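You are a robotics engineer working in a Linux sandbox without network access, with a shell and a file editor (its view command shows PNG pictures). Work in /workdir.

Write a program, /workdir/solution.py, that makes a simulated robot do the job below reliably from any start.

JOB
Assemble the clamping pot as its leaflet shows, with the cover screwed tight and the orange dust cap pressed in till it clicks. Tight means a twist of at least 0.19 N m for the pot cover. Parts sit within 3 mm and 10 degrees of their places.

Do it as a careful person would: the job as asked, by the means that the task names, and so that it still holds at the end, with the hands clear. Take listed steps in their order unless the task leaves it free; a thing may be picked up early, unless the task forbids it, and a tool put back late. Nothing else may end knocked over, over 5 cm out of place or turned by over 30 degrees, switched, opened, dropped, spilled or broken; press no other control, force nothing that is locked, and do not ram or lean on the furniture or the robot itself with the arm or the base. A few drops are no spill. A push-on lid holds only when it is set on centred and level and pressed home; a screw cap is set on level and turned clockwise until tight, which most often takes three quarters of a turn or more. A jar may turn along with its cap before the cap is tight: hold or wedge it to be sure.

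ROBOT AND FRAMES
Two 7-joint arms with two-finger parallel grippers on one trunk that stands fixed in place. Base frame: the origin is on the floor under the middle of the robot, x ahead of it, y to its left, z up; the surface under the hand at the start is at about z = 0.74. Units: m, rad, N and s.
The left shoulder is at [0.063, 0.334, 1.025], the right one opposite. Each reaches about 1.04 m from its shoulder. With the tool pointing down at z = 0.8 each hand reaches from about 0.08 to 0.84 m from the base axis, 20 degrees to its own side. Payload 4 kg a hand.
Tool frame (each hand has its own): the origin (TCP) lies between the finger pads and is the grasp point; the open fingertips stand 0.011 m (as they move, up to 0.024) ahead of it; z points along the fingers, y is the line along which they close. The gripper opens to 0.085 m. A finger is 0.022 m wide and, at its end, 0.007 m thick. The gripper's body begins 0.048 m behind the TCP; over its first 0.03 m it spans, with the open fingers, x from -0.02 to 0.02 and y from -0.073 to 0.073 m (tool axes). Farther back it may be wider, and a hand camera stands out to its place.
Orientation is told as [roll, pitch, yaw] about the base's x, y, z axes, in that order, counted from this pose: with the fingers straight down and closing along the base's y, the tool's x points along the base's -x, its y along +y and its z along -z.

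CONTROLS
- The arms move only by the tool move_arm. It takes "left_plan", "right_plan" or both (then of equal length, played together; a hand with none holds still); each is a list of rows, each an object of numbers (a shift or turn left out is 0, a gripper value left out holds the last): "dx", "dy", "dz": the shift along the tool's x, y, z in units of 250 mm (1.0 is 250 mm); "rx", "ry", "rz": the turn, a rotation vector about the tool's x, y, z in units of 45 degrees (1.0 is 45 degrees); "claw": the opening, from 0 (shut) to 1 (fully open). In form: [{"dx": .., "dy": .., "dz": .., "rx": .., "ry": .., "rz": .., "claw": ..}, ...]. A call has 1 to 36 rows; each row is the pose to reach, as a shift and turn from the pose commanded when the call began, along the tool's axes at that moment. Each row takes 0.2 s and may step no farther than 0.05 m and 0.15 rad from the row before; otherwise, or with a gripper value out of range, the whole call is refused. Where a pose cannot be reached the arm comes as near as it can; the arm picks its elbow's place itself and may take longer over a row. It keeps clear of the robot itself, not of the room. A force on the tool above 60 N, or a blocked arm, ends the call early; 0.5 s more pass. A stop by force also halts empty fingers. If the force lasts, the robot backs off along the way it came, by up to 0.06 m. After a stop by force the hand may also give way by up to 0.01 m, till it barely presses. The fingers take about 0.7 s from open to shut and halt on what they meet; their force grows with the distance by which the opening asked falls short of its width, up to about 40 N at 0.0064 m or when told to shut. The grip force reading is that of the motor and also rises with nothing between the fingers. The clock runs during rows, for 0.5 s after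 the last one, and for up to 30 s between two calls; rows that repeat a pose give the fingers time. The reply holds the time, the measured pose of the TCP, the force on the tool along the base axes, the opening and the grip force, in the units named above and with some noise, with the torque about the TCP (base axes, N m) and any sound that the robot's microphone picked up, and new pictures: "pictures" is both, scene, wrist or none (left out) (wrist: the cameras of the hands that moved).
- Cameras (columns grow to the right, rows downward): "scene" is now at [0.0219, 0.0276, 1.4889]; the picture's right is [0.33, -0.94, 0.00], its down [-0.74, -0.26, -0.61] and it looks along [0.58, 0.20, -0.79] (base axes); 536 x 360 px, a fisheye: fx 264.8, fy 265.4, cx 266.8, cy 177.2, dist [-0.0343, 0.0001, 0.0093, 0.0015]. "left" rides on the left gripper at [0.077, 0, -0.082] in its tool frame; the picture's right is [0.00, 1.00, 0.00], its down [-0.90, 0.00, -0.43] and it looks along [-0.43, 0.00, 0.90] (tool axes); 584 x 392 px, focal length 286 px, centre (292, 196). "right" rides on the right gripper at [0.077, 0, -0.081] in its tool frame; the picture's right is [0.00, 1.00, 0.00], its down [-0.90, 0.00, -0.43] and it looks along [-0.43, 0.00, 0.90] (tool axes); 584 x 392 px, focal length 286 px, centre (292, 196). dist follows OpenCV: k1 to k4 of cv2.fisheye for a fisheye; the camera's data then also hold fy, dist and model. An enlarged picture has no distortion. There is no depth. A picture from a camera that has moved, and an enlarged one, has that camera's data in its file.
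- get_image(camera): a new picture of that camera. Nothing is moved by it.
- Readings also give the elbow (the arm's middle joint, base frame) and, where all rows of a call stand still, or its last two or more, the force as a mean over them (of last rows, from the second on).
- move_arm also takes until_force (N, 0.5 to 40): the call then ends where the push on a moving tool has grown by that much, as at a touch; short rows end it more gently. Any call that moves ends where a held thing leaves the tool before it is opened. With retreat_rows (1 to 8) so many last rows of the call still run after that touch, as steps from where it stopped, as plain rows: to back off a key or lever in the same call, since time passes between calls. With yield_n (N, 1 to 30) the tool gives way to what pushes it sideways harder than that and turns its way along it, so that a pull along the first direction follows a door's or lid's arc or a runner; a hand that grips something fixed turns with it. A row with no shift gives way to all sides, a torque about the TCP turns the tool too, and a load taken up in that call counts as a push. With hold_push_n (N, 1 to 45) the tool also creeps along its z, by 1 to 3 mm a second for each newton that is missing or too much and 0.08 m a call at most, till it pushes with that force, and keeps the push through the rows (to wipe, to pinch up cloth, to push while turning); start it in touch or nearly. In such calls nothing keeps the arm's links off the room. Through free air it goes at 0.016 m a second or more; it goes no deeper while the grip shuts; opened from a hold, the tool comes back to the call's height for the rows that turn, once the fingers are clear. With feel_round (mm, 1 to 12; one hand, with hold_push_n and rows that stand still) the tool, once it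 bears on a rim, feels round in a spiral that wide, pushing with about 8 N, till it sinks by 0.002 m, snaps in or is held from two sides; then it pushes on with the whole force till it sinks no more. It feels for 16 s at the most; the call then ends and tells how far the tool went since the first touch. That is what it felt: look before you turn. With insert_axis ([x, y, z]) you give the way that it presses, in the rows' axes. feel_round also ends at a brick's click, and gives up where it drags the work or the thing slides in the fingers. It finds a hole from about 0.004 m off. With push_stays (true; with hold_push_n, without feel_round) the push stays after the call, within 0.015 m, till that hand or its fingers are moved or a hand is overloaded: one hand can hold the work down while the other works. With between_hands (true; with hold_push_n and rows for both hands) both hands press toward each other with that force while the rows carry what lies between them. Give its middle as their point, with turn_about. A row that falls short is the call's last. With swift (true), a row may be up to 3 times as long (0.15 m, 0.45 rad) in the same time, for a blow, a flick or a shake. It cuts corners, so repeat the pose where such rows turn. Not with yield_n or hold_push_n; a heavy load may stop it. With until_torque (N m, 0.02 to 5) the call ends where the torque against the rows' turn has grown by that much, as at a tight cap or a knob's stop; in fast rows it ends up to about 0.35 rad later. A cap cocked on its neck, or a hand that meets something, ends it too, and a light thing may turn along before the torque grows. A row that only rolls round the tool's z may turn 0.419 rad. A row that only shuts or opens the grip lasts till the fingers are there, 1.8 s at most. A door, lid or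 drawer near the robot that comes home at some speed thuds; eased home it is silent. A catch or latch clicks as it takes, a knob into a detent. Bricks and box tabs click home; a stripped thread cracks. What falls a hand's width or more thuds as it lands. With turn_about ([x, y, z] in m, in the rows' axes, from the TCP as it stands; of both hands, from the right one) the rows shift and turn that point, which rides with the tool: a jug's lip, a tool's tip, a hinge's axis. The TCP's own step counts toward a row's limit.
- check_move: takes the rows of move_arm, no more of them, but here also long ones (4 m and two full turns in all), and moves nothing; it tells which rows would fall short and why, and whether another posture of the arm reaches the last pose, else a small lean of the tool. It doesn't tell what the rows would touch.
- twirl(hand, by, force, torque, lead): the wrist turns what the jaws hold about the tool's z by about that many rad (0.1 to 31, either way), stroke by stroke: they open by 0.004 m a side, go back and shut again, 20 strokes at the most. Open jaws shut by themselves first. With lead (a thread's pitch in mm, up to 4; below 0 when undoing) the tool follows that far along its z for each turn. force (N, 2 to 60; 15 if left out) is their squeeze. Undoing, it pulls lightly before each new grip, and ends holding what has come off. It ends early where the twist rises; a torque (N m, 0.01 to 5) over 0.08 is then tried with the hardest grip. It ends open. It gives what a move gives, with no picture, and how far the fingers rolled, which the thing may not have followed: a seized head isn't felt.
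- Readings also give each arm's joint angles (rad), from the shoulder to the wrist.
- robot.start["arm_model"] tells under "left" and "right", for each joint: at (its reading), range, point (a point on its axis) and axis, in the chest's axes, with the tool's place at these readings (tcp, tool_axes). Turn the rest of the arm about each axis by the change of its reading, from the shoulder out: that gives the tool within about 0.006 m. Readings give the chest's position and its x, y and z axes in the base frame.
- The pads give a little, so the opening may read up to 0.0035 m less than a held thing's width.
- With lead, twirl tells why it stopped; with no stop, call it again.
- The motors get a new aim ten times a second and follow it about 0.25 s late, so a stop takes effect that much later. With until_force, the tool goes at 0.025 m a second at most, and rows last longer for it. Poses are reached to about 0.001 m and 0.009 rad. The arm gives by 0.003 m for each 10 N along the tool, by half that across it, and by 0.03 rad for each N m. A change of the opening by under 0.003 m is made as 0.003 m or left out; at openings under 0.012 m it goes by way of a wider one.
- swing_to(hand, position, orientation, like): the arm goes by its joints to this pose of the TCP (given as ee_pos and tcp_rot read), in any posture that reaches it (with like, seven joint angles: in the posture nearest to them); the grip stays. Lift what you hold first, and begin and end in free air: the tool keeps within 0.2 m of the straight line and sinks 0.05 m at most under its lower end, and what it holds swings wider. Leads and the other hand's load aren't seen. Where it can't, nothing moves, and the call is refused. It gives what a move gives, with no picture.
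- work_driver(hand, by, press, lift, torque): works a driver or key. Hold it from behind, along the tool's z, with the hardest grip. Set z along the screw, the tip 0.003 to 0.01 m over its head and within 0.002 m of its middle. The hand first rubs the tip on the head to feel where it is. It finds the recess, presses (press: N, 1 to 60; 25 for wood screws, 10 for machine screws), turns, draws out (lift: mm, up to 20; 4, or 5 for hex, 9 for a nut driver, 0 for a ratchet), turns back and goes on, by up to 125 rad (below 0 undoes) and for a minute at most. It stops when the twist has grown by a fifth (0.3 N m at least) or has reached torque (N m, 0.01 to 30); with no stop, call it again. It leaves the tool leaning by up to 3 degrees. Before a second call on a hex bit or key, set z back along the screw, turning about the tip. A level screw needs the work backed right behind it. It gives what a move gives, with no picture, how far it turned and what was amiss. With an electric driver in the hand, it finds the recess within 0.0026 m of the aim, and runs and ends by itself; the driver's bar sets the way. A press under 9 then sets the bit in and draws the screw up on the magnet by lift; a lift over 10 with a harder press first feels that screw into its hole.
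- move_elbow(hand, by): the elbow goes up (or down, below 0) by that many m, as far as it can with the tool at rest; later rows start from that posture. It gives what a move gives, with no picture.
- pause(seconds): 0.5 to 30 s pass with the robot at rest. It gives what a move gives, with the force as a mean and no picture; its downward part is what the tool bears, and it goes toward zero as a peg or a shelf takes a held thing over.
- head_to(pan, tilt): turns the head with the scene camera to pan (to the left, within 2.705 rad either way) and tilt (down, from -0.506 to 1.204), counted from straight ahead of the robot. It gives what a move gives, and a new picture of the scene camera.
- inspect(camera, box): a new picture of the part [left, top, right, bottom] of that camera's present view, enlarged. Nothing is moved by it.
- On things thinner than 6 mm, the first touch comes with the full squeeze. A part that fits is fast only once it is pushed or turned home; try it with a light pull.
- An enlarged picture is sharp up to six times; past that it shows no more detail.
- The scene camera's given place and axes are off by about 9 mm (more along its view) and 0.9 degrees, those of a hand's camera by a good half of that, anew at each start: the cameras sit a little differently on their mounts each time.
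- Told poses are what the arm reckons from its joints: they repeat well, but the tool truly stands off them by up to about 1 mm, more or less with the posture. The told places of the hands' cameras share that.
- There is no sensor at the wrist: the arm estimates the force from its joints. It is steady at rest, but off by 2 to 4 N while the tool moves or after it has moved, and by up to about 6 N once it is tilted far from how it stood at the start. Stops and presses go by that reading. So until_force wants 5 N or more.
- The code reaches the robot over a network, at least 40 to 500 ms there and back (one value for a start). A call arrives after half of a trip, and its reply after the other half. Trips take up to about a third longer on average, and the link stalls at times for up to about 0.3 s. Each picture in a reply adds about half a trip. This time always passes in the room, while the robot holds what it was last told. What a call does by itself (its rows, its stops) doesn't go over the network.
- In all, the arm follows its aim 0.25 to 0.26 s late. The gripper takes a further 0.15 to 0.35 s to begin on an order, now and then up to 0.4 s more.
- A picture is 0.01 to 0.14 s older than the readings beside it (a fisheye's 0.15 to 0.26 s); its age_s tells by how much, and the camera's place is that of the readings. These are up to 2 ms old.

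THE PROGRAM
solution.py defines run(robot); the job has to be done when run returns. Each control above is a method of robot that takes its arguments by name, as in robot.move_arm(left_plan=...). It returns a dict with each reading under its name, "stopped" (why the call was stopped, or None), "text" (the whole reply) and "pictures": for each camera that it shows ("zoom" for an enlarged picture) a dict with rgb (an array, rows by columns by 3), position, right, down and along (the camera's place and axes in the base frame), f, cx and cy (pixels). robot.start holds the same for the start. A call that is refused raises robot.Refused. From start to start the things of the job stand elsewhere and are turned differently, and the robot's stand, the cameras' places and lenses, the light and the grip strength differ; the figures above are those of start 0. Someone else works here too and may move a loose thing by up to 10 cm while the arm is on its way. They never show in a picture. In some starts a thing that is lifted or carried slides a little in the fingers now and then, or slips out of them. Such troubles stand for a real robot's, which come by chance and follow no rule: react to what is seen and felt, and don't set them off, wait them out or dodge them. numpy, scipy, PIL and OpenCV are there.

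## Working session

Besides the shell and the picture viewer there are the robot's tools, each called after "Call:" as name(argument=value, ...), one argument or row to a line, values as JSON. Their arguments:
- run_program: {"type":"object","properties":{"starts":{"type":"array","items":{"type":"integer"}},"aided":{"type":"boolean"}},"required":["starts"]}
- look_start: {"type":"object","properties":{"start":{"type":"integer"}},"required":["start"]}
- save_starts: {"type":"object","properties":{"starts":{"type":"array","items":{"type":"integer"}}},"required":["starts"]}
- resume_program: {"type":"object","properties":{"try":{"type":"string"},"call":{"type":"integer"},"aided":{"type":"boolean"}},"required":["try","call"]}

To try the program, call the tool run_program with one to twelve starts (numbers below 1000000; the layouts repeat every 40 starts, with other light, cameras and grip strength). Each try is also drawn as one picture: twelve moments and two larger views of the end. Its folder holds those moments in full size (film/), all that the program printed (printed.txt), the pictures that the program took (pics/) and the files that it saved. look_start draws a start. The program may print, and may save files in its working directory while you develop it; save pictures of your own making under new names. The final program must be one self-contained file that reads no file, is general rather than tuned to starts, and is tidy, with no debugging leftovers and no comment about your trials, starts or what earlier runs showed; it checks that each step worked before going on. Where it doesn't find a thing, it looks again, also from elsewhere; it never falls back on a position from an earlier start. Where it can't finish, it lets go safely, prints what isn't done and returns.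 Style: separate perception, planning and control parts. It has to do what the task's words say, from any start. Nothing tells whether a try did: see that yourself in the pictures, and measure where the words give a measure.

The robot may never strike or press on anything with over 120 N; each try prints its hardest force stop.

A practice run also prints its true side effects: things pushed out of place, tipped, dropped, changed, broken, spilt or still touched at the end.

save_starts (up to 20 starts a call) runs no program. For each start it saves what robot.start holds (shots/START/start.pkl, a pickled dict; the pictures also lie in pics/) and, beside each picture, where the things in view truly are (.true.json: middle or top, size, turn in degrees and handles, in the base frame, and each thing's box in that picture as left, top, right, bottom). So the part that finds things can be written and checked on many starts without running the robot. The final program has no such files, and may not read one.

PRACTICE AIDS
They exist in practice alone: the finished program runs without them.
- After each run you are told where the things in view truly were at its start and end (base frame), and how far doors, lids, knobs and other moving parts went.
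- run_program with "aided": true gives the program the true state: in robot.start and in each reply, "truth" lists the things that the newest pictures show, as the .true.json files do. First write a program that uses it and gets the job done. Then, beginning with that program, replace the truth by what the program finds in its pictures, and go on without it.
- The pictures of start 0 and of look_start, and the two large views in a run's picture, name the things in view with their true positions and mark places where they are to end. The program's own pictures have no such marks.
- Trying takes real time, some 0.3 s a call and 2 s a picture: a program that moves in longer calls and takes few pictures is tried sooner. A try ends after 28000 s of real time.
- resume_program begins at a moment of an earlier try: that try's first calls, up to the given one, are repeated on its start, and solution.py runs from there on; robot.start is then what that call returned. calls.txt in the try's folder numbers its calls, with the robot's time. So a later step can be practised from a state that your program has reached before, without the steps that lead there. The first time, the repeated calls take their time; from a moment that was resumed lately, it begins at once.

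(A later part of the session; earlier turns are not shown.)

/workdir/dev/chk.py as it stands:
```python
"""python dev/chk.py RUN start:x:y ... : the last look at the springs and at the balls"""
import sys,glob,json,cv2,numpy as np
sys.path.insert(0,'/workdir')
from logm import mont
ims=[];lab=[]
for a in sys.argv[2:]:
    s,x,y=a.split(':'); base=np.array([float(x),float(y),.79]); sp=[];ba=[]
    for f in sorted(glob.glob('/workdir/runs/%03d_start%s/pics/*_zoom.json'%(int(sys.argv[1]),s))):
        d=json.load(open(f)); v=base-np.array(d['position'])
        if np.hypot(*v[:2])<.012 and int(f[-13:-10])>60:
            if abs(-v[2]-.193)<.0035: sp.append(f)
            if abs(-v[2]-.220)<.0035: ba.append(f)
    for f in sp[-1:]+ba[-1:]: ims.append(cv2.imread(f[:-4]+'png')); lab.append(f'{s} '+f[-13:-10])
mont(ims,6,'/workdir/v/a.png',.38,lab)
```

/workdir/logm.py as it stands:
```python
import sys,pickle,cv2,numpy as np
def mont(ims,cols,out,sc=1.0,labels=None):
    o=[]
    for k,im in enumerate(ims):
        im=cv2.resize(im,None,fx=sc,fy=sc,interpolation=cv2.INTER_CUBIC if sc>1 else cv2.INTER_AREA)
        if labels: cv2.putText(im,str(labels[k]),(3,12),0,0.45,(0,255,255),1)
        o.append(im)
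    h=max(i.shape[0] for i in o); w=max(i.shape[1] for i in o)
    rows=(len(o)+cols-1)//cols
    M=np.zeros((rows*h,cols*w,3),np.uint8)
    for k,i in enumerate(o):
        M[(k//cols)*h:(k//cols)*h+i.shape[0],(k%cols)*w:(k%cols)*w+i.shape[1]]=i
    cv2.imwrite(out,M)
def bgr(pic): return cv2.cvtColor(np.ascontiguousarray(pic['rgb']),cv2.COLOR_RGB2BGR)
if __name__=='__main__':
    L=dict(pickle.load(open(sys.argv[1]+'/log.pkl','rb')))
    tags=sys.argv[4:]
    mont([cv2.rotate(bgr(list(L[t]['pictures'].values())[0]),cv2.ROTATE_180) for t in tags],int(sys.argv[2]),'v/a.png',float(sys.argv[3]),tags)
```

Call:
run_program(
  starts=[394,404,405,406,407,408,410,411,413,414,415,416],
)

```text
start 394: the program ran to its end; ended at 811 s after 356 calls; force stops 0; side effects: none; picture: runs/090_start394/film.png
truly, at the start (base frame, m): die spring middle [0.667, 0.113, 0.759], turned -58.0 degrees; die spring middle [0.588, 0.03, 0.759], turned 128.0 degrees; die spring middle [0.5, -0.009, 0.759], turned -178.0 degrees; die spring middle [0.734, 0.282, 0.751], turned -123.0 degrees; pot piston middle [0.609, 0.252, 0.756], turned -155.0 degrees; ball cage middle [0.761, 0.206, 0.753], turned -22.0 degrees; steel ball middle [0.553, 0.06, 0.754], turned -84.0 degrees; steel ball middle [0.531, 0.236, 0.754], turned 135.0 degrees; steel ball middle [0.696, 0.402, 0.746], turned 0.0 degrees; pot cover middle [0.649, -0.368, 0.783], turned 47.0 degrees; dust cap middle [0.528, -0.229, 0.759], turned -139.0 degrees; pot kit board middle [0.62, -0.08, 0.75], turned -90.0 degrees; clamping pot base middle [0.65, -0.08, 0.772], turned -90.0 degrees; sliding jaw middle [0.71, 0.428, 0.751], turned 92.0 degrees; fixed jaw middle [0.71, 0.492, 0.751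], turned 92.0 degrees; clamping knob middle [0.797, 0.408, 0.758], turned -90.0 degrees
truly, at the end (base frame, m): die spring middle [0.635, -0.094, 0.772], turned -60.0 degrees; die spring middle [0.665, -0.065, 0.772], turned 139.0 degrees; die spring middle [0.636, -0.065, 0.772], turned 101.0 degrees; die spring middle [0.665, -0.095, 0.772], turned -179.0 degrees; pot piston middle [0.65, -0.08, 0.791], turned -105.0 degrees; ball cage middle [0.65, -0.08, 0.799], turned -91.0 degrees; steel ball middle [0.67, -0.08, 0.804], turned -85.0 degrees; steel ball middle [0.64, -0.062, 0.804], turned 136.0 degrees; steel ball middle [0.64, -0.098, 0.804], turned -94.0 degrees; pot cover middle [0.65, -0.08, 0.795], turned 47.0 degrees; dust cap middle [0.65, -0.08, 0.834], turned -140.0 degrees
Done: find the base on its board.
Setback: the spring doesn't look as it did from above
Setback: the spring is no longer where it was
Done: put the four springs into the base.
Done: put the piston on the post.
Done: put the cage on the piston.
Done: put the three balls into the cage.
Done: screw the cover tight.
Done: press the dust cap in.

start 404: the program ran to its end; ended at 750 s after 355 calls; force stops 0; side effects: none; picture: runs/090_start404/film.png
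truly, at the start (base frame, m): die spring middle [0.401, 0.256, 0.759], turned 64.0 degrees; die spring middle [0.539, 0.332, 0.751], turned 67.0 degrees; die spring middle [0.654, 0.058, 0.759], turned -125.0 degrees; die spring middle [0.481, 0.162, 0.759], turned 93.0 degrees; pot piston middle [0.458, 0.27, 0.756], turned 16.0 degrees; ball cage middle [0.607, 0.323, 0.751], turned 149.0 degrees; steel ball middle [0.49, 0.118, 0.754], turned -174.0 degrees; steel ball middle [0.484, 0.134, 0.754], turned -83.0 degrees; steel ball middle [0.587, 0.214, 0.766], turned -3.0 degrees; pot cover middle [0.392, -0.202, 0.783], turned 80.0 degrees; dust cap middle [0.602, -0.284, 0.759], turned 15.0 degrees; sliding jaw middle [0.61, 0.478, 0.751], turned 92.0 degrees; clamping knob middle [0.697, 0.458, 0.758], turned -90.0 degrees; clamping pot base middle [0.55, -0.03, 0.772], turned -90.0 degrees; pot kit board middle [0.52, -0.03, 0.75], turned -90.0 degrees; fixed jaw middle [0.61, 0.542, 0.751], turned 92.0 degrees
truly, at the end (base frame, m): die spring middle [0.535, -0.045, 0.772], turned 124.0 degrees; die spring middle [0.565, -0.045, 0.772], turned 28.0 degrees; die spring middle [0.566, -0.015, 0.772], turned -45.0 degrees; die spring middle [0.536, -0.015, 0.772], turned 52.0 degrees; pot piston middle [0.55, -0.03, 0.791], turned 19.0 degrees; ball cage middle [0.551, -0.03, 0.799], turned 31.0 degrees; steel ball middle [0.571, -0.03, 0.804], turned 180.0 degrees; steel ball middle [0.54, -0.013, 0.804], turned -94.0 degrees; steel ball middle [0.541, -0.048, 0.804], turned -5.0 degrees; pot cover middle [0.55, -0.03, 0.795], turned 79.0 degrees; dust cap middle [0.55, -0.03, 0.835], turned 15.0 degrees; fixed jaw middle [0.61, 0.542, 0.751], turned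 92.0 degrees; sliding jaw middle [0.61, 0.478, 0.751], turned 92.0 degrees
Done: find the base on its board.
Done: put the four springs into the base.
Setback: the part slipped out of the fingers
Done: put the piston on the post.
Setback: no steady plan to take the cage
Done: put the cage on the piston.
Done: put the three balls into the cage.
Done: screw the cover tight.
Done: press the dust cap in.

start 405: the program ran to its end; ended at 608 s after 249 calls; force stops 0; side effects: none; picture: runs/090_start405/film.png
truly, at the start (base frame, m): die spring middle [0.71, 0.141, 0.759], turned -52.0 degrees; die spring middle [0.605, 0.046, 0.759], turned -162.0 degrees; die spring middle [0.453, 0.234, 0.759], turned -136.0 degrees; die spring middle [0.681, 0.228, 0.759], turned -12.0 degrees; pot piston middle [0.518, 0.242, 0.756], turned 111.0 degrees; ball cage middle [0.492, 0.093, 0.753], turned 120.0 degrees; steel ball middle [0.666, 0.284, 0.754], turned -82.0 degrees; steel ball middle [0.592, 0.096, 0.754], turned -111.0 degrees; pot cover middle [0.619, -0.309, 0.783], turned 115.0 degrees; dust cap middle [0.548, -0.189, 0.761], turned -108.0 degrees; clamping pot base middle [0.6, -0.03, 0.772], turned -90.0 degrees; pot kit board middle [0.57, -0.03, 0.75], turned -90.0 degrees; sliding jaw middle [0.66, 0.478, 0.751], turned 92.0 degrees
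truly, at the end (base frame, m): die spring middle [0.585, -0.016, 0.772], turned -72.0 degrees; die spring middle [0.615, -0.015, 0.772], turned -92.0 degrees; die spring middle [0.615, -0.046, 0.772], turned -167.0 degrees; die spring middle [0.585, -0.045, 0.772], turned 47.0 degrees; pot piston middle [0.6, -0.03, 0.791], turned 110.0 degrees; ball cage middle [0.601, -0.03, 0.799], turned 149.0 degrees; steel ball middle [0.59, -0.047, 0.804], turned -142.0 degrees; steel ball middle [0.645, 0.116, 0.758], turned -12.0 degrees; steel ball middle [0.591, -0.012, 0.804], turned -106.0 degrees; pot cover middle [0.619, -0.309, 0.783], turned 115.0 degrees; dust cap middle [0.548, -0.189, 0.761], turned -108.0 degrees; fixed jaw middle [0.66, 0.542, 0.751], turned 92.0 degrees; sliding jaw middle [0.66, 0.478, 0.751], turned 92.0 degrees
Done: find the base on its board.
Done: put the four springs into the base.
Done: put the piston on the post.
Done: put the cage on the piston.
Setback: there is no way to take the ball
Setback: there is no way to take the ball
Setback: there is no way to take the ball
Setback: there is no way to take the ball
Setback: there is no way to take the ball
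Setback: there is no way to take the ball
Setback: there is no way to take the ball
Setback: there is no way to take the ball
Not done: put the three balls into the cage; screw the cover tight; press the dust cap in (there is no way to take the ball).

start 406: the program ran to its end; ended at 838 s after 340 calls; force stops 0; side effects: none; picture: runs/090_start406/film.png
truly, at the start (base frame, m): die spring middle [0.62, 0.104, 0.759], turned 151.0 degrees; die spring middle [0.669, 0.298, 0.759], turned -115.0 degrees; die spring middle [0.68, 0.117, 0.759], turned 126.0 degrees; die spring middle [0.611, 0.235, 0.759], turned -104.0 degrees; pot piston middle [0.513, 0.18, 0.756], turned -32.0 degrees; ball cage middle [0.659, 0.374, 0.751], turned 75.0 degrees; steel ball middle [0.782, 0.319, 0.746], turned 87.0 degrees; steel ball middle [0.564, 0.106, 0.754], turned -145.0 degrees; steel ball middle [0.503, 0.252, 0.754], turned -54.0 degrees; pot cover middle [0.455, -0.107, 0.781], turned 59.0 degrees; dust cap middle [0.613, -0.255, 0.759], turned 18.0 degrees; pot kit board middle [0.62, 0.02, 0.75], turned -90.0 degrees; clamping pot base middle [0.65, 0.02, 0.772], turned -90.0 degrees
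truly, at the end (base frame, m): die spring middle [0.665, 0.035, 0.772], turned -151.0 degrees; die spring middle [0.666, 0.005, 0.772], turned -155.0 degrees; die spring middle [0.636, 0.035, 0.772], turned 86.0 degrees; die spring middle [0.635, 0.006, 0.772], turned -46.0 degrees; pot piston middle [0.65, 0.02, 0.791], turned -32.0 degrees; ball cage middle [0.651, 0.02, 0.799], turned 30.0 degrees; steel ball middle [0.641, 0.002, 0.804], turned 77.0 degrees; steel ball middle [0.67, 0.02, 0.804], turned -145.0 degrees; steel ball middle [0.64, 0.038, 0.804], turned -64.0 degrees; pot cover middle [0.65, 0.02, 0.795], turned 69.0 degrees; dust cap middle [0.65, 0.02, 0.834], turned 20.0 degrees
Done: find the base on its board.
Done: put the four springs into the base.
Done: put the piston on the post.
Setback: the part slipped out of the fingers
Done: put the cage on the piston.
Done: put the three balls into the cage.
Done: screw the cover tight.
Done: press the dust cap in.

start 407: the program ran to its end; ended at 773 s after 332 calls; force stops 0; side effects: none; picture: runs/090_start407/film.png
truly, at the start (base frame, m): die spring middle [0.736, 0.136, 0.759], turned 29.0 degrees; die spring middle [0.828, 0.118, 0.751], turned -136.0 degrees; die spring middle [0.65, 0.119, 0.759], turned 170.0 degrees; die spring middle [0.553, -0.057, 0.759], turned 27.0 degrees; pot piston middle [0.559, 0.083, 0.756], turned 47.0 degrees; ball cage middle [0.61, -0.035, 0.753], turned -70.0 degrees; steel ball middle [0.606, -0.055, 0.758], turned 112.0 degrees; steel ball middle [0.707, -0.086, 0.754], turned -23.0 degrees; pot cover middle [0.785, -0.415, 0.783], turned 33.0 degrees; dust cap middle [0.694, -0.363, 0.759], turned 134.0 degrees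; pot kit board middle [0.67, -0.18, 0.75], turned -90.0 degrees; clamping pot base middle [0.7, -0.18, 0.772], turned -90.0 degrees
truly, at the end (base frame, m): die spring middle [0.685, -0.195, 0.772], turned 50.0 degrees; die spring middle [0.715, -0.194, 0.772], turned -156.0 degrees; die spring middle [0.686, -0.165, 0.772], turned 90.0 degrees; die spring middle [0.716, -0.165, 0.772], turned 37.0 degrees; pot piston middle [0.7, -0.18, 0.791], turned 47.0 degrees; ball cage middle [0.7, -0.18, 0.799], turned -91.0 degrees; steel ball middle [0.69, -0.197, 0.804], turned 64.0 degrees; pot cover middle [0.7, -0.18, 0.795], turned 43.0 degrees; dust cap middle [0.7, -0.18, 0.834], turned 133.0 degrees
Done: find the base on its board.
Done: put the four springs into the base.
Done: put the piston on the post.
Done: put the cage on the piston.
Done: put the three balls into the cage.
Done: screw the cover tight.
Done: press the dust cap in.

start 408: the program ran to its end; ended at 729 s after 348 calls; force stops 0; side effects: none; picture: runs/090_start408/film.png
truly, at the start (base frame, m): die spring middle [0.492, 0.249, 0.759], turned -71.0 degrees; die spring middle [0.479, 0.21, 0.759], turned -180.0 degrees; die spring middle [0.687, 0.224, 0.759], turned -37.0 degrees; die spring middle [0.611, 0.036, 0.759], turned 9.0 degrees; pot piston middle [0.588, 0.255, 0.756], turned -19.0 degrees; ball cage middle [0.723, 0.086, 0.752], turned 91.0 degrees; steel ball middle [0.707, 0.144, 0.754], turned 133.0 degrees; steel ball middle [0.461, 0.158, 0.754], turned 122.0 degrees; steel ball middle [0.475, 0.119, 0.754], turned 31.0 degrees; pot cover middle [0.461, -0.308, 0.783], turned -109.0 degrees; dust cap middle [0.682, -0.275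, 0.759], turned 60.0 degrees; clamping pot base middle [0.6, -0.08, 0.772], turned -90.0 degrees; pot kit board middle [0.57, -0.08, 0.75], turned -90.0 degrees; sliding jaw middle [0.66, 0.428, 0.751], turned 92.0 degrees; fixed jaw middle [0.66, 0.492, 0.751], turned 92.0 degrees; clamping knob middle [0.747, 0.408, 0.758], turned -90.0 degrees
truly, at the end (base frame, m): die spring middle [0.615, -0.095, 0.772], turned -91.0 degrees; die spring middle [0.586, -0.065, 0.772], turned 159.0 degrees; die spring middle [0.585, -0.095, 0.772], turned 23.0 degrees; die spring middle [0.616, -0.065, 0.772], turned 57.0 degrees; pot piston middle [0.6, -0.08, 0.791], turned -18.0 degrees; ball cage middle [0.6, -0.081, 0.799], turned 29.0 degrees; steel ball middle [0.59, -0.098, 0.804], turned 124.0 degrees; steel ball middle [0.62, -0.08, 0.804], turned 122.0 degrees; steel ball middle [0.59, -0.062, 0.804], turned 29.0 degrees; pot cover middle [0.6, -0.08, 0.795], turned -109.0 degrees; dust cap middle [0.6, -0.08, 0.834], turned 60.0 degrees; fixed jaw middle [0.66, 0.492, 0.751], turned 92.0 degrees; sliding jaw middle [0.66, 0.428, 0.751], turned 92.0 degrees
Done: find the base on its board.
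Setback: the left arm fell short
Done: put the four springs into the base.
Done: put the piston on the post.
Done: put the cage on the piston.
Done: put the three balls into the cage.
Done: screw the cover tight.
Done: press the dust cap in.

start 410: the program ran to its end; ended at 866 s after 376 calls; force stops 0; side effects: none; picture: runs/090_start410/film.png
truly, at the start (base frame, m): die spring middle [0.552, 0.094, 0.759], turned 92.0 degrees; die spring middle [0.649, 0.007, 0.759], turned 92.0 degrees; die spring middle [0.554, -0.003, 0.759], turned 28.0 degrees; die spring middle [0.551, 0.236, 0.759], turned 102.0 degrees; pot piston middle [0.759, 0.131, 0.756], turned 45.0 degrees; ball cage middle [0.552, 0.168, 0.753], turned -32.0 degrees; steel ball middle [0.707, 0.034, 0.754], turned 166.0 degrees; steel ball middle [0.615, 0.021, 0.754], turned -155.0 degrees; steel ball middle [0.617, 0.146, 0.754], turned -174.0 degrees; pot cover middle [0.565, -0.343, 0.783], turned -114.0 degrees; dust cap middle [0.653, -0.358, 0.759], turned -12.0 degrees; clamping pot base middle [0.65, -0.08, 0.772], turned -90.0 degrees; pot kit board middle [0.62, -0.08, 0.75], turned -90.0 degrees
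truly, at the end (base frame, m): die spring middle [0.635, -0.094, 0.772], turned 100.0 degrees; die spring middle [0.666, -0.065, 0.772], turned 102.0 degrees; die spring middle [0.635, -0.065, 0.772], turned -42.0 degrees; die spring middle [0.665, -0.095, 0.772], turned -178.0 degrees; pot piston middle [0.65, -0.08, 0.791], turned 35.0 degrees; ball cage middle [0.65, -0.08, 0.799], turned -93.0 degrees; steel ball middle [0.639, -0.097, 0.804], turned -155.0 degrees; steel ball middle [0.641, -0.062, 0.804], turned -158.0 degrees; steel ball middle [0.671, -0.081, 0.804], turned -174.0 degrees; pot cover middle [0.65, -0.08, 0.795], turned -109.0 degrees; dust cap middle [0.65, -0.08, 0.835], turned -13.0 degrees
Done: find the base on its board.
Done: put the four springs into the base.
Done: put the piston on the post.
Done: put the cage on the piston.
Done: put the three balls into the cage.
Done: screw the cover tight.
Done: press the dust cap in.

start 411: the program ran to its end; ended at 653 s after 319 calls; force stops 0; side effects: none; picture: runs/090_start411/film.png
truly, at the start (base frame, m): die spring middle [0.458, 0.099, 0.759], turned 14.0 degrees; die spring middle [0.523, 0.286, 0.759], turned 102.0 degrees; die spring middle [0.474, 0.246, 0.759], turned 55.0 degrees; die spring middle [0.523, 0.26, 0.759], turned -164.0 degrees; pot piston middle [0.496, 0.183, 0.756], turned 107.0 degrees; ball cage middle [0.664, 0.137, 0.753], turned -20.0 degrees; steel ball middle [0.593, 0.328, 0.754], turned 48.0 degrees; steel ball middle [0.541, 0.339, 0.754], turned -117.0 degrees; steel ball middle [0.69, 0.212, 0.746], turned 132.0 degrees; pot cover middle [0.558, -0.106, 0.783], turned -141.0 degrees; dust cap middle [0.452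, -0.21, 0.759], turned 56.0 degrees; clamping pot base middle [0.55, 0.02, 0.772], turned -90.0 degrees; sliding jaw middle [0.61, 0.528, 0.751], turned 92.0 degrees; pot kit board middle [0.52, 0.02, 0.75], turned -90.0 degrees; clamping knob middle [0.697, 0.508, 0.758], turned -90.0 degrees; fixed jaw middle [0.61, 0.592, 0.751], turned 92.0 degrees
truly, at the end (base frame, m): die spring middle [0.565, 0.004, 0.772], turned 70.0 degrees; die spring middle [0.536, 0.035, 0.772], turned 47.0 degrees; die spring middle [0.536, 0.005, 0.772], turned -64.0 degrees; pot piston middle [0.55, 0.02, 0.791], turned 107.0 degrees; ball cage middle [0.551, 0.02, 0.799], turned 29.0 degrees; steel ball middle [0.54, 0.003, 0.804], turned 79.0 degrees; steel ball middle [0.571, 0.02, 0.804], turned -108.0 degrees; steel ball middle [0.541, 0.038, 0.804], turned 128.0 degrees; pot cover middle [0.55, 0.02, 0.795], turned -140.0 degrees; dust cap middle [0.55, 0.02, 0.834], turned 56.0 degrees; fixed jaw middle [0.61, 0.592, 0.751], turned 92.0 degrees; sliding jaw middle [0.61, 0.528, 0.751], turned 92.0 degrees
Done: find the base on its board.
Done: put the four springs into the base.
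Done: put the piston on the post.
Done: put the cage on the piston.
Done: put the three balls into the cage.
Done: screw the cover tight.
Done: press the dust cap in.

start 413: the program ran to its end; ended at 802 s after 379 calls; force stops 0; side effects: none; picture: runs/090_start413/film.png
truly, at the start (base frame, m): die spring middle [0.731, 0.298, 0.751], turned 127.0 degrees; die spring middle [0.515, 0.282, 0.759], turned 170.0 degrees; die spring middle [0.738, 0.053, 0.746], turned -90.0 degrees; pot piston middle [0.65, 0.336, 0.752], turned -41.0 degrees; ball cage middle [0.474, 0.056, 0.753], turned 126.0 degrees; steel ball middle [0.461, 0.213, 0.754], turned 76.0 degrees; steel ball middle [0.534, 0.178, 0.754], turned -164.0 degrees; pot cover middle [0.59, -0.297, 0.783], turned -104.0 degrees; dust cap middle [0.57, -0.183, 0.759], turned 113.0 degrees; sliding jaw middle [0.66, 0.478, 0.751], turned 92.0 degrees; fixed jaw middle [0.66, 0.542, 0.751], turned 92.0 degrees; clamping knob middle [0.747, 0.458, 0.758], turned -90.0 degrees; pot kit board middle [0.57, -0.03, 0.75], turned -90.0 degrees; clamping pot base middle [0.6, -0.03, 0.772], turned -90.0 degrees; aluminium billet middle [0.751, 0.54, 0.757], turned 2.0 degrees
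truly, at the end (base frame, m): die spring middle [0.585, -0.045, 0.772], turned -176.0 degrees; die spring middle [0.586, -0.015, 0.772], turned 141.0 degrees; die spring middle [0.615, -0.045, 0.772], turned -87.0 degrees; pot piston middle [0.6, -0.03, 0.791], turned -121.0 degrees; ball cage middle [0.6, -0.03, 0.799], turned 150.0 degrees; steel ball middle [0.59, -0.048, 0.804], turned 76.0 degrees; steel ball middle [0.62, -0.03, 0.804], turned -164.0 degrees; pot cover middle [0.6, -0.03, 0.795], turned -94.0 degrees; dust cap middle [0.6, -0.03, 0.835], turned 124.0 degrees; fixed jaw middle [0.66, 0.542, 0.751], turned 92.0 degrees; sliding jaw middle [0.66, 0.478, 0.751], turned 92.0 degrees
Done: find the base on its board.
Done: put the four springs into the base.
Done: put the piston on the post.
Done: put the cage on the piston.
Done: put the three balls into the cage.
Setback: the part slipped out of the fingers
Done: screw the cover tight.
Done: press the dust cap in.

start 414: the program ran to its end; ended at 643 s after 323 calls; force stops 0; side effects: none; picture: runs/090_start414/film.png
truly, at the start (base frame, m): die spring middle [0.695, 0.08, 0.759], turned -104.0 degrees; die spring middle [0.636, 0.065, 0.759], turned 8.0 degrees; die spring middle [0.606, 0.093, 0.759], turned 27.0 degrees; die spring middle [0.69, 0.287, 0.759], turned 73.0 degrees; pot piston middle [0.49, 0.173, 0.756], turned 72.0 degrees; ball cage middle [0.52, 0.082, 0.753], turned -116.0 degrees; steel ball middle [0.736, 0.19, 0.746], turned -175.0 degrees; steel ball middle [0.654, 0.232, 0.766], turned 64.0 degrees; steel ball middle [0.576, 0.336, 0.746], turned 125.0 degrees; pot cover middle [0.425, -0.187, 0.783], turned -158.0 degrees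; dust cap middle [0.542, -0.151, 0.761], turned 62.0 degrees; clamping pot base middle [0.6, -0.03, 0.772], turned -90.0 degrees; pot kit board middle [0.57, -0.03, 0.75], turned -90.0 degrees; sliding jaw middle [0.66, 0.478, 0.751], turned 92.0 degrees; clamping knob middle [0.747, 0.458, 0.758], turned -90.0 degrees; fixed jaw middle [0.66, 0.542, 0.751], turned 92.0 degrees
truly, at the end (base frame, m): die spring middle [0.585, -0.045, 0.772], turned -34.0 degrees; die spring middle [0.616, -0.015, 0.772], turned 79.0 degrees; die spring middle [0.585, -0.016, 0.772], turned 5.0 degrees; die spring middle [0.616, -0.045, 0.772], turned 33.0 degrees; pot piston middle [0.6, -0.03, 0.791], turned 71.0 degrees; ball cage middle [0.6, -0.03, 0.799], turned -90.0 degrees; steel ball middle [0.59, -0.012, 0.804], turned 176.0 degrees; steel ball middle [0.59, -0.047, 0.804], turned 74.0 degrees; steel ball middle [0.62, -0.03, 0.804], turned 96.0 degrees; pot cover middle [0.6, -0.03, 0.795], turned -157.0 degrees; dust cap middle [0.6, -0.03, 0.834], turned 61.0 degrees; fixed jaw middle [0.66, 0.542, 0.751], turned 92.0 degrees; sliding jaw middle [0.66, 0.478, 0.751], turned 92.0 degrees
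Done: find the base on its board.
Done: put the four springs into the base.
Done: put the piston on the post.
Done: put the cage on the piston.
Done: put the three balls into the cage.
Done: screw the cover tight.
Done: press the dust cap in.

start 415: the program ran to its end; ended at 873 s after 379 calls; force stops 0; side effects: none; picture: runs/090_start415/film.png
truly, at the start (base frame, m): die spring middle [0.578, 0.335, 0.751], turned -139.0 degrees; die spring middle [0.682, 0.123, 0.746], turned 90.0 degrees; die spring middle [0.486, 0.067, 0.759], turned 68.0 degrees; die spring middle [0.694, 0.237, 0.751], turned -91.0 degrees; pot piston middle [0.667, 0.294, 0.756], turned -88.0 degrees; ball cage middle [0.471, 0.254, 0.753], turned 169.0 degrees; steel ball middle [0.511, 0.134, 0.754], turned 150.0 degrees; steel ball middle [0.543, 0.245, 0.766], turned -112.0 degrees; steel ball middle [0.646, 0.241, 0.754], turned -25.0 degrees; pot cover middle [0.561, -0.261, 0.783], turned 59.0 degrees; dust cap middle [0.401, -0.193, 0.759], turned 93.0 degrees; pot kit board middle [0.52, -0.03, 0.75], turned -90.0 degrees; clamping pot base middle [0.55, -0.03, 0.772], turned -90.0 degrees; sliding jaw middle [0.61, 0.478, 0.751], turned 92.0 degrees; clamping knob middle [0.697, 0.458, 0.758], turned -90.0 degrees; fixed jaw middle [0.61, 0.542, 0.751], turned 92.0 degrees
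truly, at the end (base frame, m): die spring middle [0.535, -0.045, 0.772], turned -89.0 degrees; die spring middle [0.565, -0.045, 0.772], turned 54.0 degrees; die spring middle [0.565, -0.014, 0.772], turned 141.0 degrees; die spring middle [0.535, -0.015, 0.772], turned -120.0 degrees; pot piston middle [0.55, -0.03, 0.791], turned -99.0 degrees; ball cage middle [0.55, -0.03, 0.799], turned 150.0 degrees; steel ball middle [0.54, -0.013, 0.804], turned 148.0 degrees; steel ball middle [0.54, -0.048, 0.804], turned -113.0 degrees; steel ball middle [0.57, -0.03, 0.804], turned -27.0 degrees; pot cover middle [0.55, -0.03, 0.795], turned 64.0 degrees; dust cap middle [0.55, -0.03, 0.835], turned 93.0 degrees; fixed jaw middle [0.61, 0.542, 0.751], turned 92.0 degrees; sliding jaw middle [0.61, 0.478, 0.751], turned 92.0 degrees
Done: find the base on its board.
Done: put the four springs into the base.
Done: put the piston on the post.
Done: put the cage on the piston.
Done: put the three balls into the cage.
Setback: the part slipped out of the fingers
Done: screw the cover tight.
Done: press the dust cap in.

start 416: the program ran to its end; ended at 736 s after 361 calls; force stops 0; side effects: none; picture: runs/090_start416/film.png
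truly, at the start (base frame, m): die spring middle [0.483, -0.028, 0.759], turned -127.0 degrees; die spring middle [0.511, -0.042, 0.759], turned -74.0 degrees; die spring middle [0.739, 0.183, 0.746], turned 92.0 degrees; die spring middle [0.654, -0.03, 0.759], turned 57.0 degrees; pot piston middle [0.536, 0.166, 0.756], turned 115.0 degrees; ball cage middle [0.631, 0.211, 0.753], turned 155.0 degrees; steel ball middle [0.568, 0.07, 0.754], turned -167.0 degrees; steel ball middle [0.531, 0.096, 0.754], turned 8.0 degrees; steel ball middle [0.682, 0.052, 0.754], turned 142.0 degrees; pot cover middle [0.666, -0.251, 0.783], turned 112.0 degrees; dust cap middle [0.544, -0.247, 0.759], turned 42.0 degrees; clamping pot base middle [0.6, -0.13, 0.772], turned -90.0 degrees; pot kit board middle [0.57, -0.13, 0.75], turned -90.0 degrees; sliding jaw middle [0.66, 0.378, 0.751], turned 92.0 degrees; clamping knob middle [0.747, 0.358, 0.758], turned -90.0 degrees; fixed jaw middle [0.66, 0.442, 0.751], turned 92.0 degrees
truly, at the end (base frame, m): die spring middle [0.584, -0.145, 0.772], turned -126.0 degrees; die spring middle [0.586, -0.115, 0.772], turned -135.0 degrees; die spring middle [0.615, -0.145, 0.772], turned 76.0 degrees; die spring middle [0.616, -0.115, 0.772], turned 66.0 degrees; pot piston middle [0.6, -0.13, 0.791], turned 114.0 degrees; ball cage middle [0.6, -0.131, 0.799], turned 27.0 degrees; steel ball middle [0.591, -0.113, 0.804], turned 173.0 degrees; steel ball middle [0.62, -0.132, 0.804], turned 4.0 degrees; steel ball middle [0.589, -0.148, 0.804], turned 122.0 degrees; pot cover middle [0.6, -0.13, 0.795], turned 111.0 degrees; dust cap middle [0.6, -0.13, 0.834], turned 41.0 degrees; fixed jaw middle [0.66, 0.442, 0.751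], turned 92.0 degrees
Done: find the base on its board.
Done: put the four springs into the base.
Done: put the piston on the post.
Done: put the cage on the piston.
Done: put the three balls into the cage.
Done: screw the cover tight.
Done: press the dust cap in.
```

```bash
cd /workdir && python dev/chk.py 090 407:0.7:-0.18 411:0.55:0.02 413:0.6:-0.03; tail -n +19 dev/e12.py; grep -l "twirl" dev/e*.py; for f in 7 8 9; do echo "== e$f"; cat dev/e$f.py | cut -c1-260; done; ls -d runs/*_start5 runs/*_start45 runs/*_start205 runs/*_start245 2>/dev/null | tr '\n' ' '
```

```text
        _,_,side,yaw=opts[0]; arm=[a for a in job.arms if a.side==side][0]; job.use(arm)
        _b.print('\np',pitch,side,round(np.degrees(yaw)),np.round(opts[0][:2],3))
        try:
          for s,w,press in TRIALS:
            job.travel(T(yaw,s,30),.02); arm.go(T(yaw,s,8)); arm.home_in(T(yaw,s,8)); arm.feel_to(T(yaw,s,-5).p[2],.7*MM,6)
            z=lambda:(arm.pose.p[2]-T(yaw,s,0).p[2])*1000
            z0=z(); arm.play([arm.aim.at_height(arm.pose.p[2]-press*MM)]*3); z1=z(); f1=arm.read('ft_force')[2]
            try:
                arm.play([arm.aim]*2,w*MM); w1=arm.width; z2=z(); g=arm.read('grip_force')
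                arm.play([arm.aim.raised(k*.002) for k in (1,2,3,4,4,4)])
            except Setback as e: _b.print(str(e)[:20],end=' ')
            b=ball(arm)
            _b.print('s%.0f w%.1f pr%.1f: touch %.1f %.1f F%.0f shut w%.1f z%.1f g%.0f -> w%.1f z%.1f'%(s,w,press,z0,z1,f1,w1*1000,z2,g,arm.width*1000,z()),b)
            if b and b[2]>1: arm.go(T(yaw,s,z1+.5),.002)
            arm.set_fingers(.02); arm.rise(.015)
        except Setback as e: _b.print('SET',e); arm.rise(.04)
PITCH=(75,78,80)
TRIALS=[(4,9.3,0),(4,8.3,0),(3,8.8,0),(5,8.8,0.5),(4,7,1.5)]
dev/e5.py
== e7

def _run(robot):
    job=Job(robot); job.prepare()
    job.use(job.arms[1]); arm=job.arm
    spot=job.bench.base.apply([-.09,.05,0])
    spot=free_spots(job.bench,job.arms,Sighting(PISTON,Pose(spot)))[0]
    for w,p,r in [(0,0,0),(0,15,0),(0,35,0),(0,-35,0),(0,0,15),(0,0,35),(0,0,-35),(0,25,25),(0,0,0),(.012,0,0),(.04,0,0)]:
        R=attitude(np.pi-.3,np.radians(p))@turn([np.radians(r),0,0])
        C=np.array([[a*.011,b*(w/2+.0072),tip_ahead(w)] for a,b in CORNERS]); c=C[np.argmin(C@R[2])]
        T=lambda z:Pose(spot+UP*z*MM,R)@Pose(-c)
        try:
            job.travel(T(25),w); arm.go(T(5)); arm.feel_to(T(-8).p[2],.7*MM,6); arm.play([arm.aim]*3)
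            _b.print(w,p,r,'touch %.2f'%((arm.pose.apply(C)[:,2].min()-BOARD_TOP)*1000),np.round(arm.read('ft_force')[2]),end=' | '); arm.rise(.02)
        except Setback as e: _b.print(e)
    # inner edge over the side of the rack
    R=attitude(np.pi/2); w=.041; edge=job.bench.base.apply([.062,.135,.012]); _b.print()
    for over in (-1.5,-.5,.5,1.5,2.5,3.5,5):
        T=lambda z:Pose(edge+[-w/2-over*MM,0,z*MM+tip_ahead(w)],R)
        if over==-1.5: job.travel(T(25),w); w=arm.width
        arm.go(T(4)); arm.home_in(T(4)); arm.feel_to(T(-5).p[2],.7*MM,6)
        _b.print('over %.1f -> %.1f z %.1f'%(over,(edge[0]-arm.pose.p[0]-w/2)*1000,(arm.pose.p[2]-T(0).p[2])*1000),end=' | '); arm.rise(.01)
== e8

def _run(robot):
    job=Job(robot); job.prepare()
    B=_STATE['B']; off=np.r_[(B-job.bench.base.p)[:2],0]
    hole=job.bench.base.apply([.045,.145,.012])
    job.use(job.arms[1]); arm=job.arm
    def tr():
        v=arm.look(hole,0.12); t=min((t for t in v.rec['truth'] if t['name']=='steel ball'),key=lambda t:gap(t['centre'],hole))
        b=t['centre']-off-hole; _STATE['out']=np.linalg.norm(b)>.006
        return 'b%s/%s'%(_r(b,0),t['tilt'])
    for yaw,d,beta,roll,st,down,lat in TRIALS:
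        u=heading(yaw); R=attitude(yaw,np.radians(beta))@turn([np.radians(roll),0,0]); dz=0
        c=min((np.array([-.011,s*lat*MM,tip_ahead(0)]) for s in (-1,1)),key=lambda c:c@R[2])
        T=lambda a,z:Pose(hole+u*a*MM+UP*(z+dz)*MM,R)@Pose(-c)
        def E():
            e=arm.pose.apply(c)-hole; return np.array([e@u*1000,e[2]*1000-dz])
        try:
            job.travel(T(-11,15),0.); arm.go(T(-11,5)); arm.home_in(T(-11,5)); arm.feel_to(T(0,-5).p[2],.7*MM,6); dz=(arm.pose.p[2]-T(0,0).p[2])*1000
            al=np.radians(max(beta,28)); k=np.array([np.cos(al/2),-np.sin(al/2)])*d
            arm.play([T(-11,0)]*2); arm.play(between(arm.reach,arm.aim,T(-6+d,-2.5),1*MM)); arm.play(between(arm.reach,arm.aim,T(-6+d,-down),1.5*MM)+[T(-6+d,-down)]*2,swift=False); F=np.round(arm.read('ft_force')[2])
            e=E(); step=np.array([np.sin(al),1+np.cos(al)]); top=e+2.0*step; piv=top+11.5*k/d
            path=[e+k+h*step for h in np.arange(0,2.01,.1)]+[piv+(11.5-d)*np.array([-np.cos(a),np.sin(a)]) for a in np.arange(al/2,2.0,.2/(11.5-d))]
            path=path[::int(st/.2)]+path[-1:]
            arm.play([T(*p) for p in path[1:]+path[-1:]*2])
            arm.rise(.02); t=tr(); _b.print(t if _STATE['out'] else t.split('/')[1],end=' ')
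        except Setback as e: _b.print('  ',e,tr())
        if _STATE.get('out'): break
y=np.pi/2
TRIALS=[(w,3,b,20,2,10,l) for w,b in [(y,24),(y,29),(np.pi+.5,27),(2.4,27),(2.0,27)] for l in (4.6,5.2,5.8,6.4)]
== e9

def _run(robot):
    job=Job(robot); job.prepare()
    B=_STATE['B']; off=np.r_[(B-job.bench.base.p)[:2],0]
    job.use(job.arms[1]); arm=job.arm
    seen=min((s for s in job.bench.loose if s.part is BALL),key=lambda s:gap(s.pose.p,[.666,.284]))
    m=plan_set_aside(job.bench,[arm],seen,grips_from_above); job.look_down(seen.pose.p,BALL)
    job.travel(m.pick.raised(.04),.022); job.take(m); job.put(m); P=[m.goal.p]; job.bench.loose=[s for s in job.bench.loose if gap(s.pose.p,P[0])>.02]
    def loc():
        v=arm.look(P[0],0.12); t=min((t for t in v.rec['truth'] if t['name']=='steel ball'),key=lambda t:gap(t['centre'],P[0])); P[0]=t['centre']-off; P[0][2]=.754
    for pitch,s,hs in [(0,11,(-1,0,.5,1,1.5,2,2.5)),(50,0.5,(-1,0,.5,1,1.5,2,2.5))]:
        yaw=np.pi-.2; R=attitude(yaw,np.radians(pitch)); dz=0
        T=lambda z:Pose(P[0]+heading(yaw)*s*MM+UP*(z*MM+dz),R)@Pose([11*MM,0,-tip_ahead(.012)])
        job.travel(T(25),0.022); loc(); arm.go(T(8)); arm.home_in(T(8)); arm.feel_to(T(-16).p[2],.7*MM,6); arm.play([arm.aim]*2)
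        dz=arm.pose.p[2]-T(-6).p[2]; _b.print('\np%d touch %.1f'%(pitch,dz*1000),end=' | ')
        for h in hs:
            arm.go(arm.aim.at_height(T(15).p[2]),width=.022); loc(); arm.go(T(8)); arm.home_in(T(8)); arm.go(T(h),.003); arm.home_in(T(h))
            hh=h+(arm.pose.p[2]-T(h).p[2])*1000; w=0
            try:
                arm.set_fingers(0.); w=arm.width; h2=h+(arm.pose.p[2]-T(h).p[2])*1000
                if w>.008: arm.go(arm.aim.raised(.003),.003); arm.play([arm.aim]*5)
            except Setback: h2=h+(arm.pose.p[2]-T(h).p[2])*1000
            _b.print('h%.1f>%.1f w%.1f -> %.1f'%(hh,h2,w*1000,arm.width*1000),end=' | ')
            if arm.width>.008: arm.go(T(h+.3),.003)
            arm.set_fingers(.022)
runs/011_start5 runs/015_start5 runs/016_start5 runs/019_start5 runs/020_start5 runs/021_start5 runs/035_start5 runs/036_start5 runs/037_start5 runs/038_start5 runs/039_start5 runs/040_start5 runs/041_start5 runs/042_start5 runs/043_start45 runs/044_start45 runs/045_start5 runs/046_start5 runs/047_start5 runs/048_start5 runs/050_start5 runs/051_start5 
```

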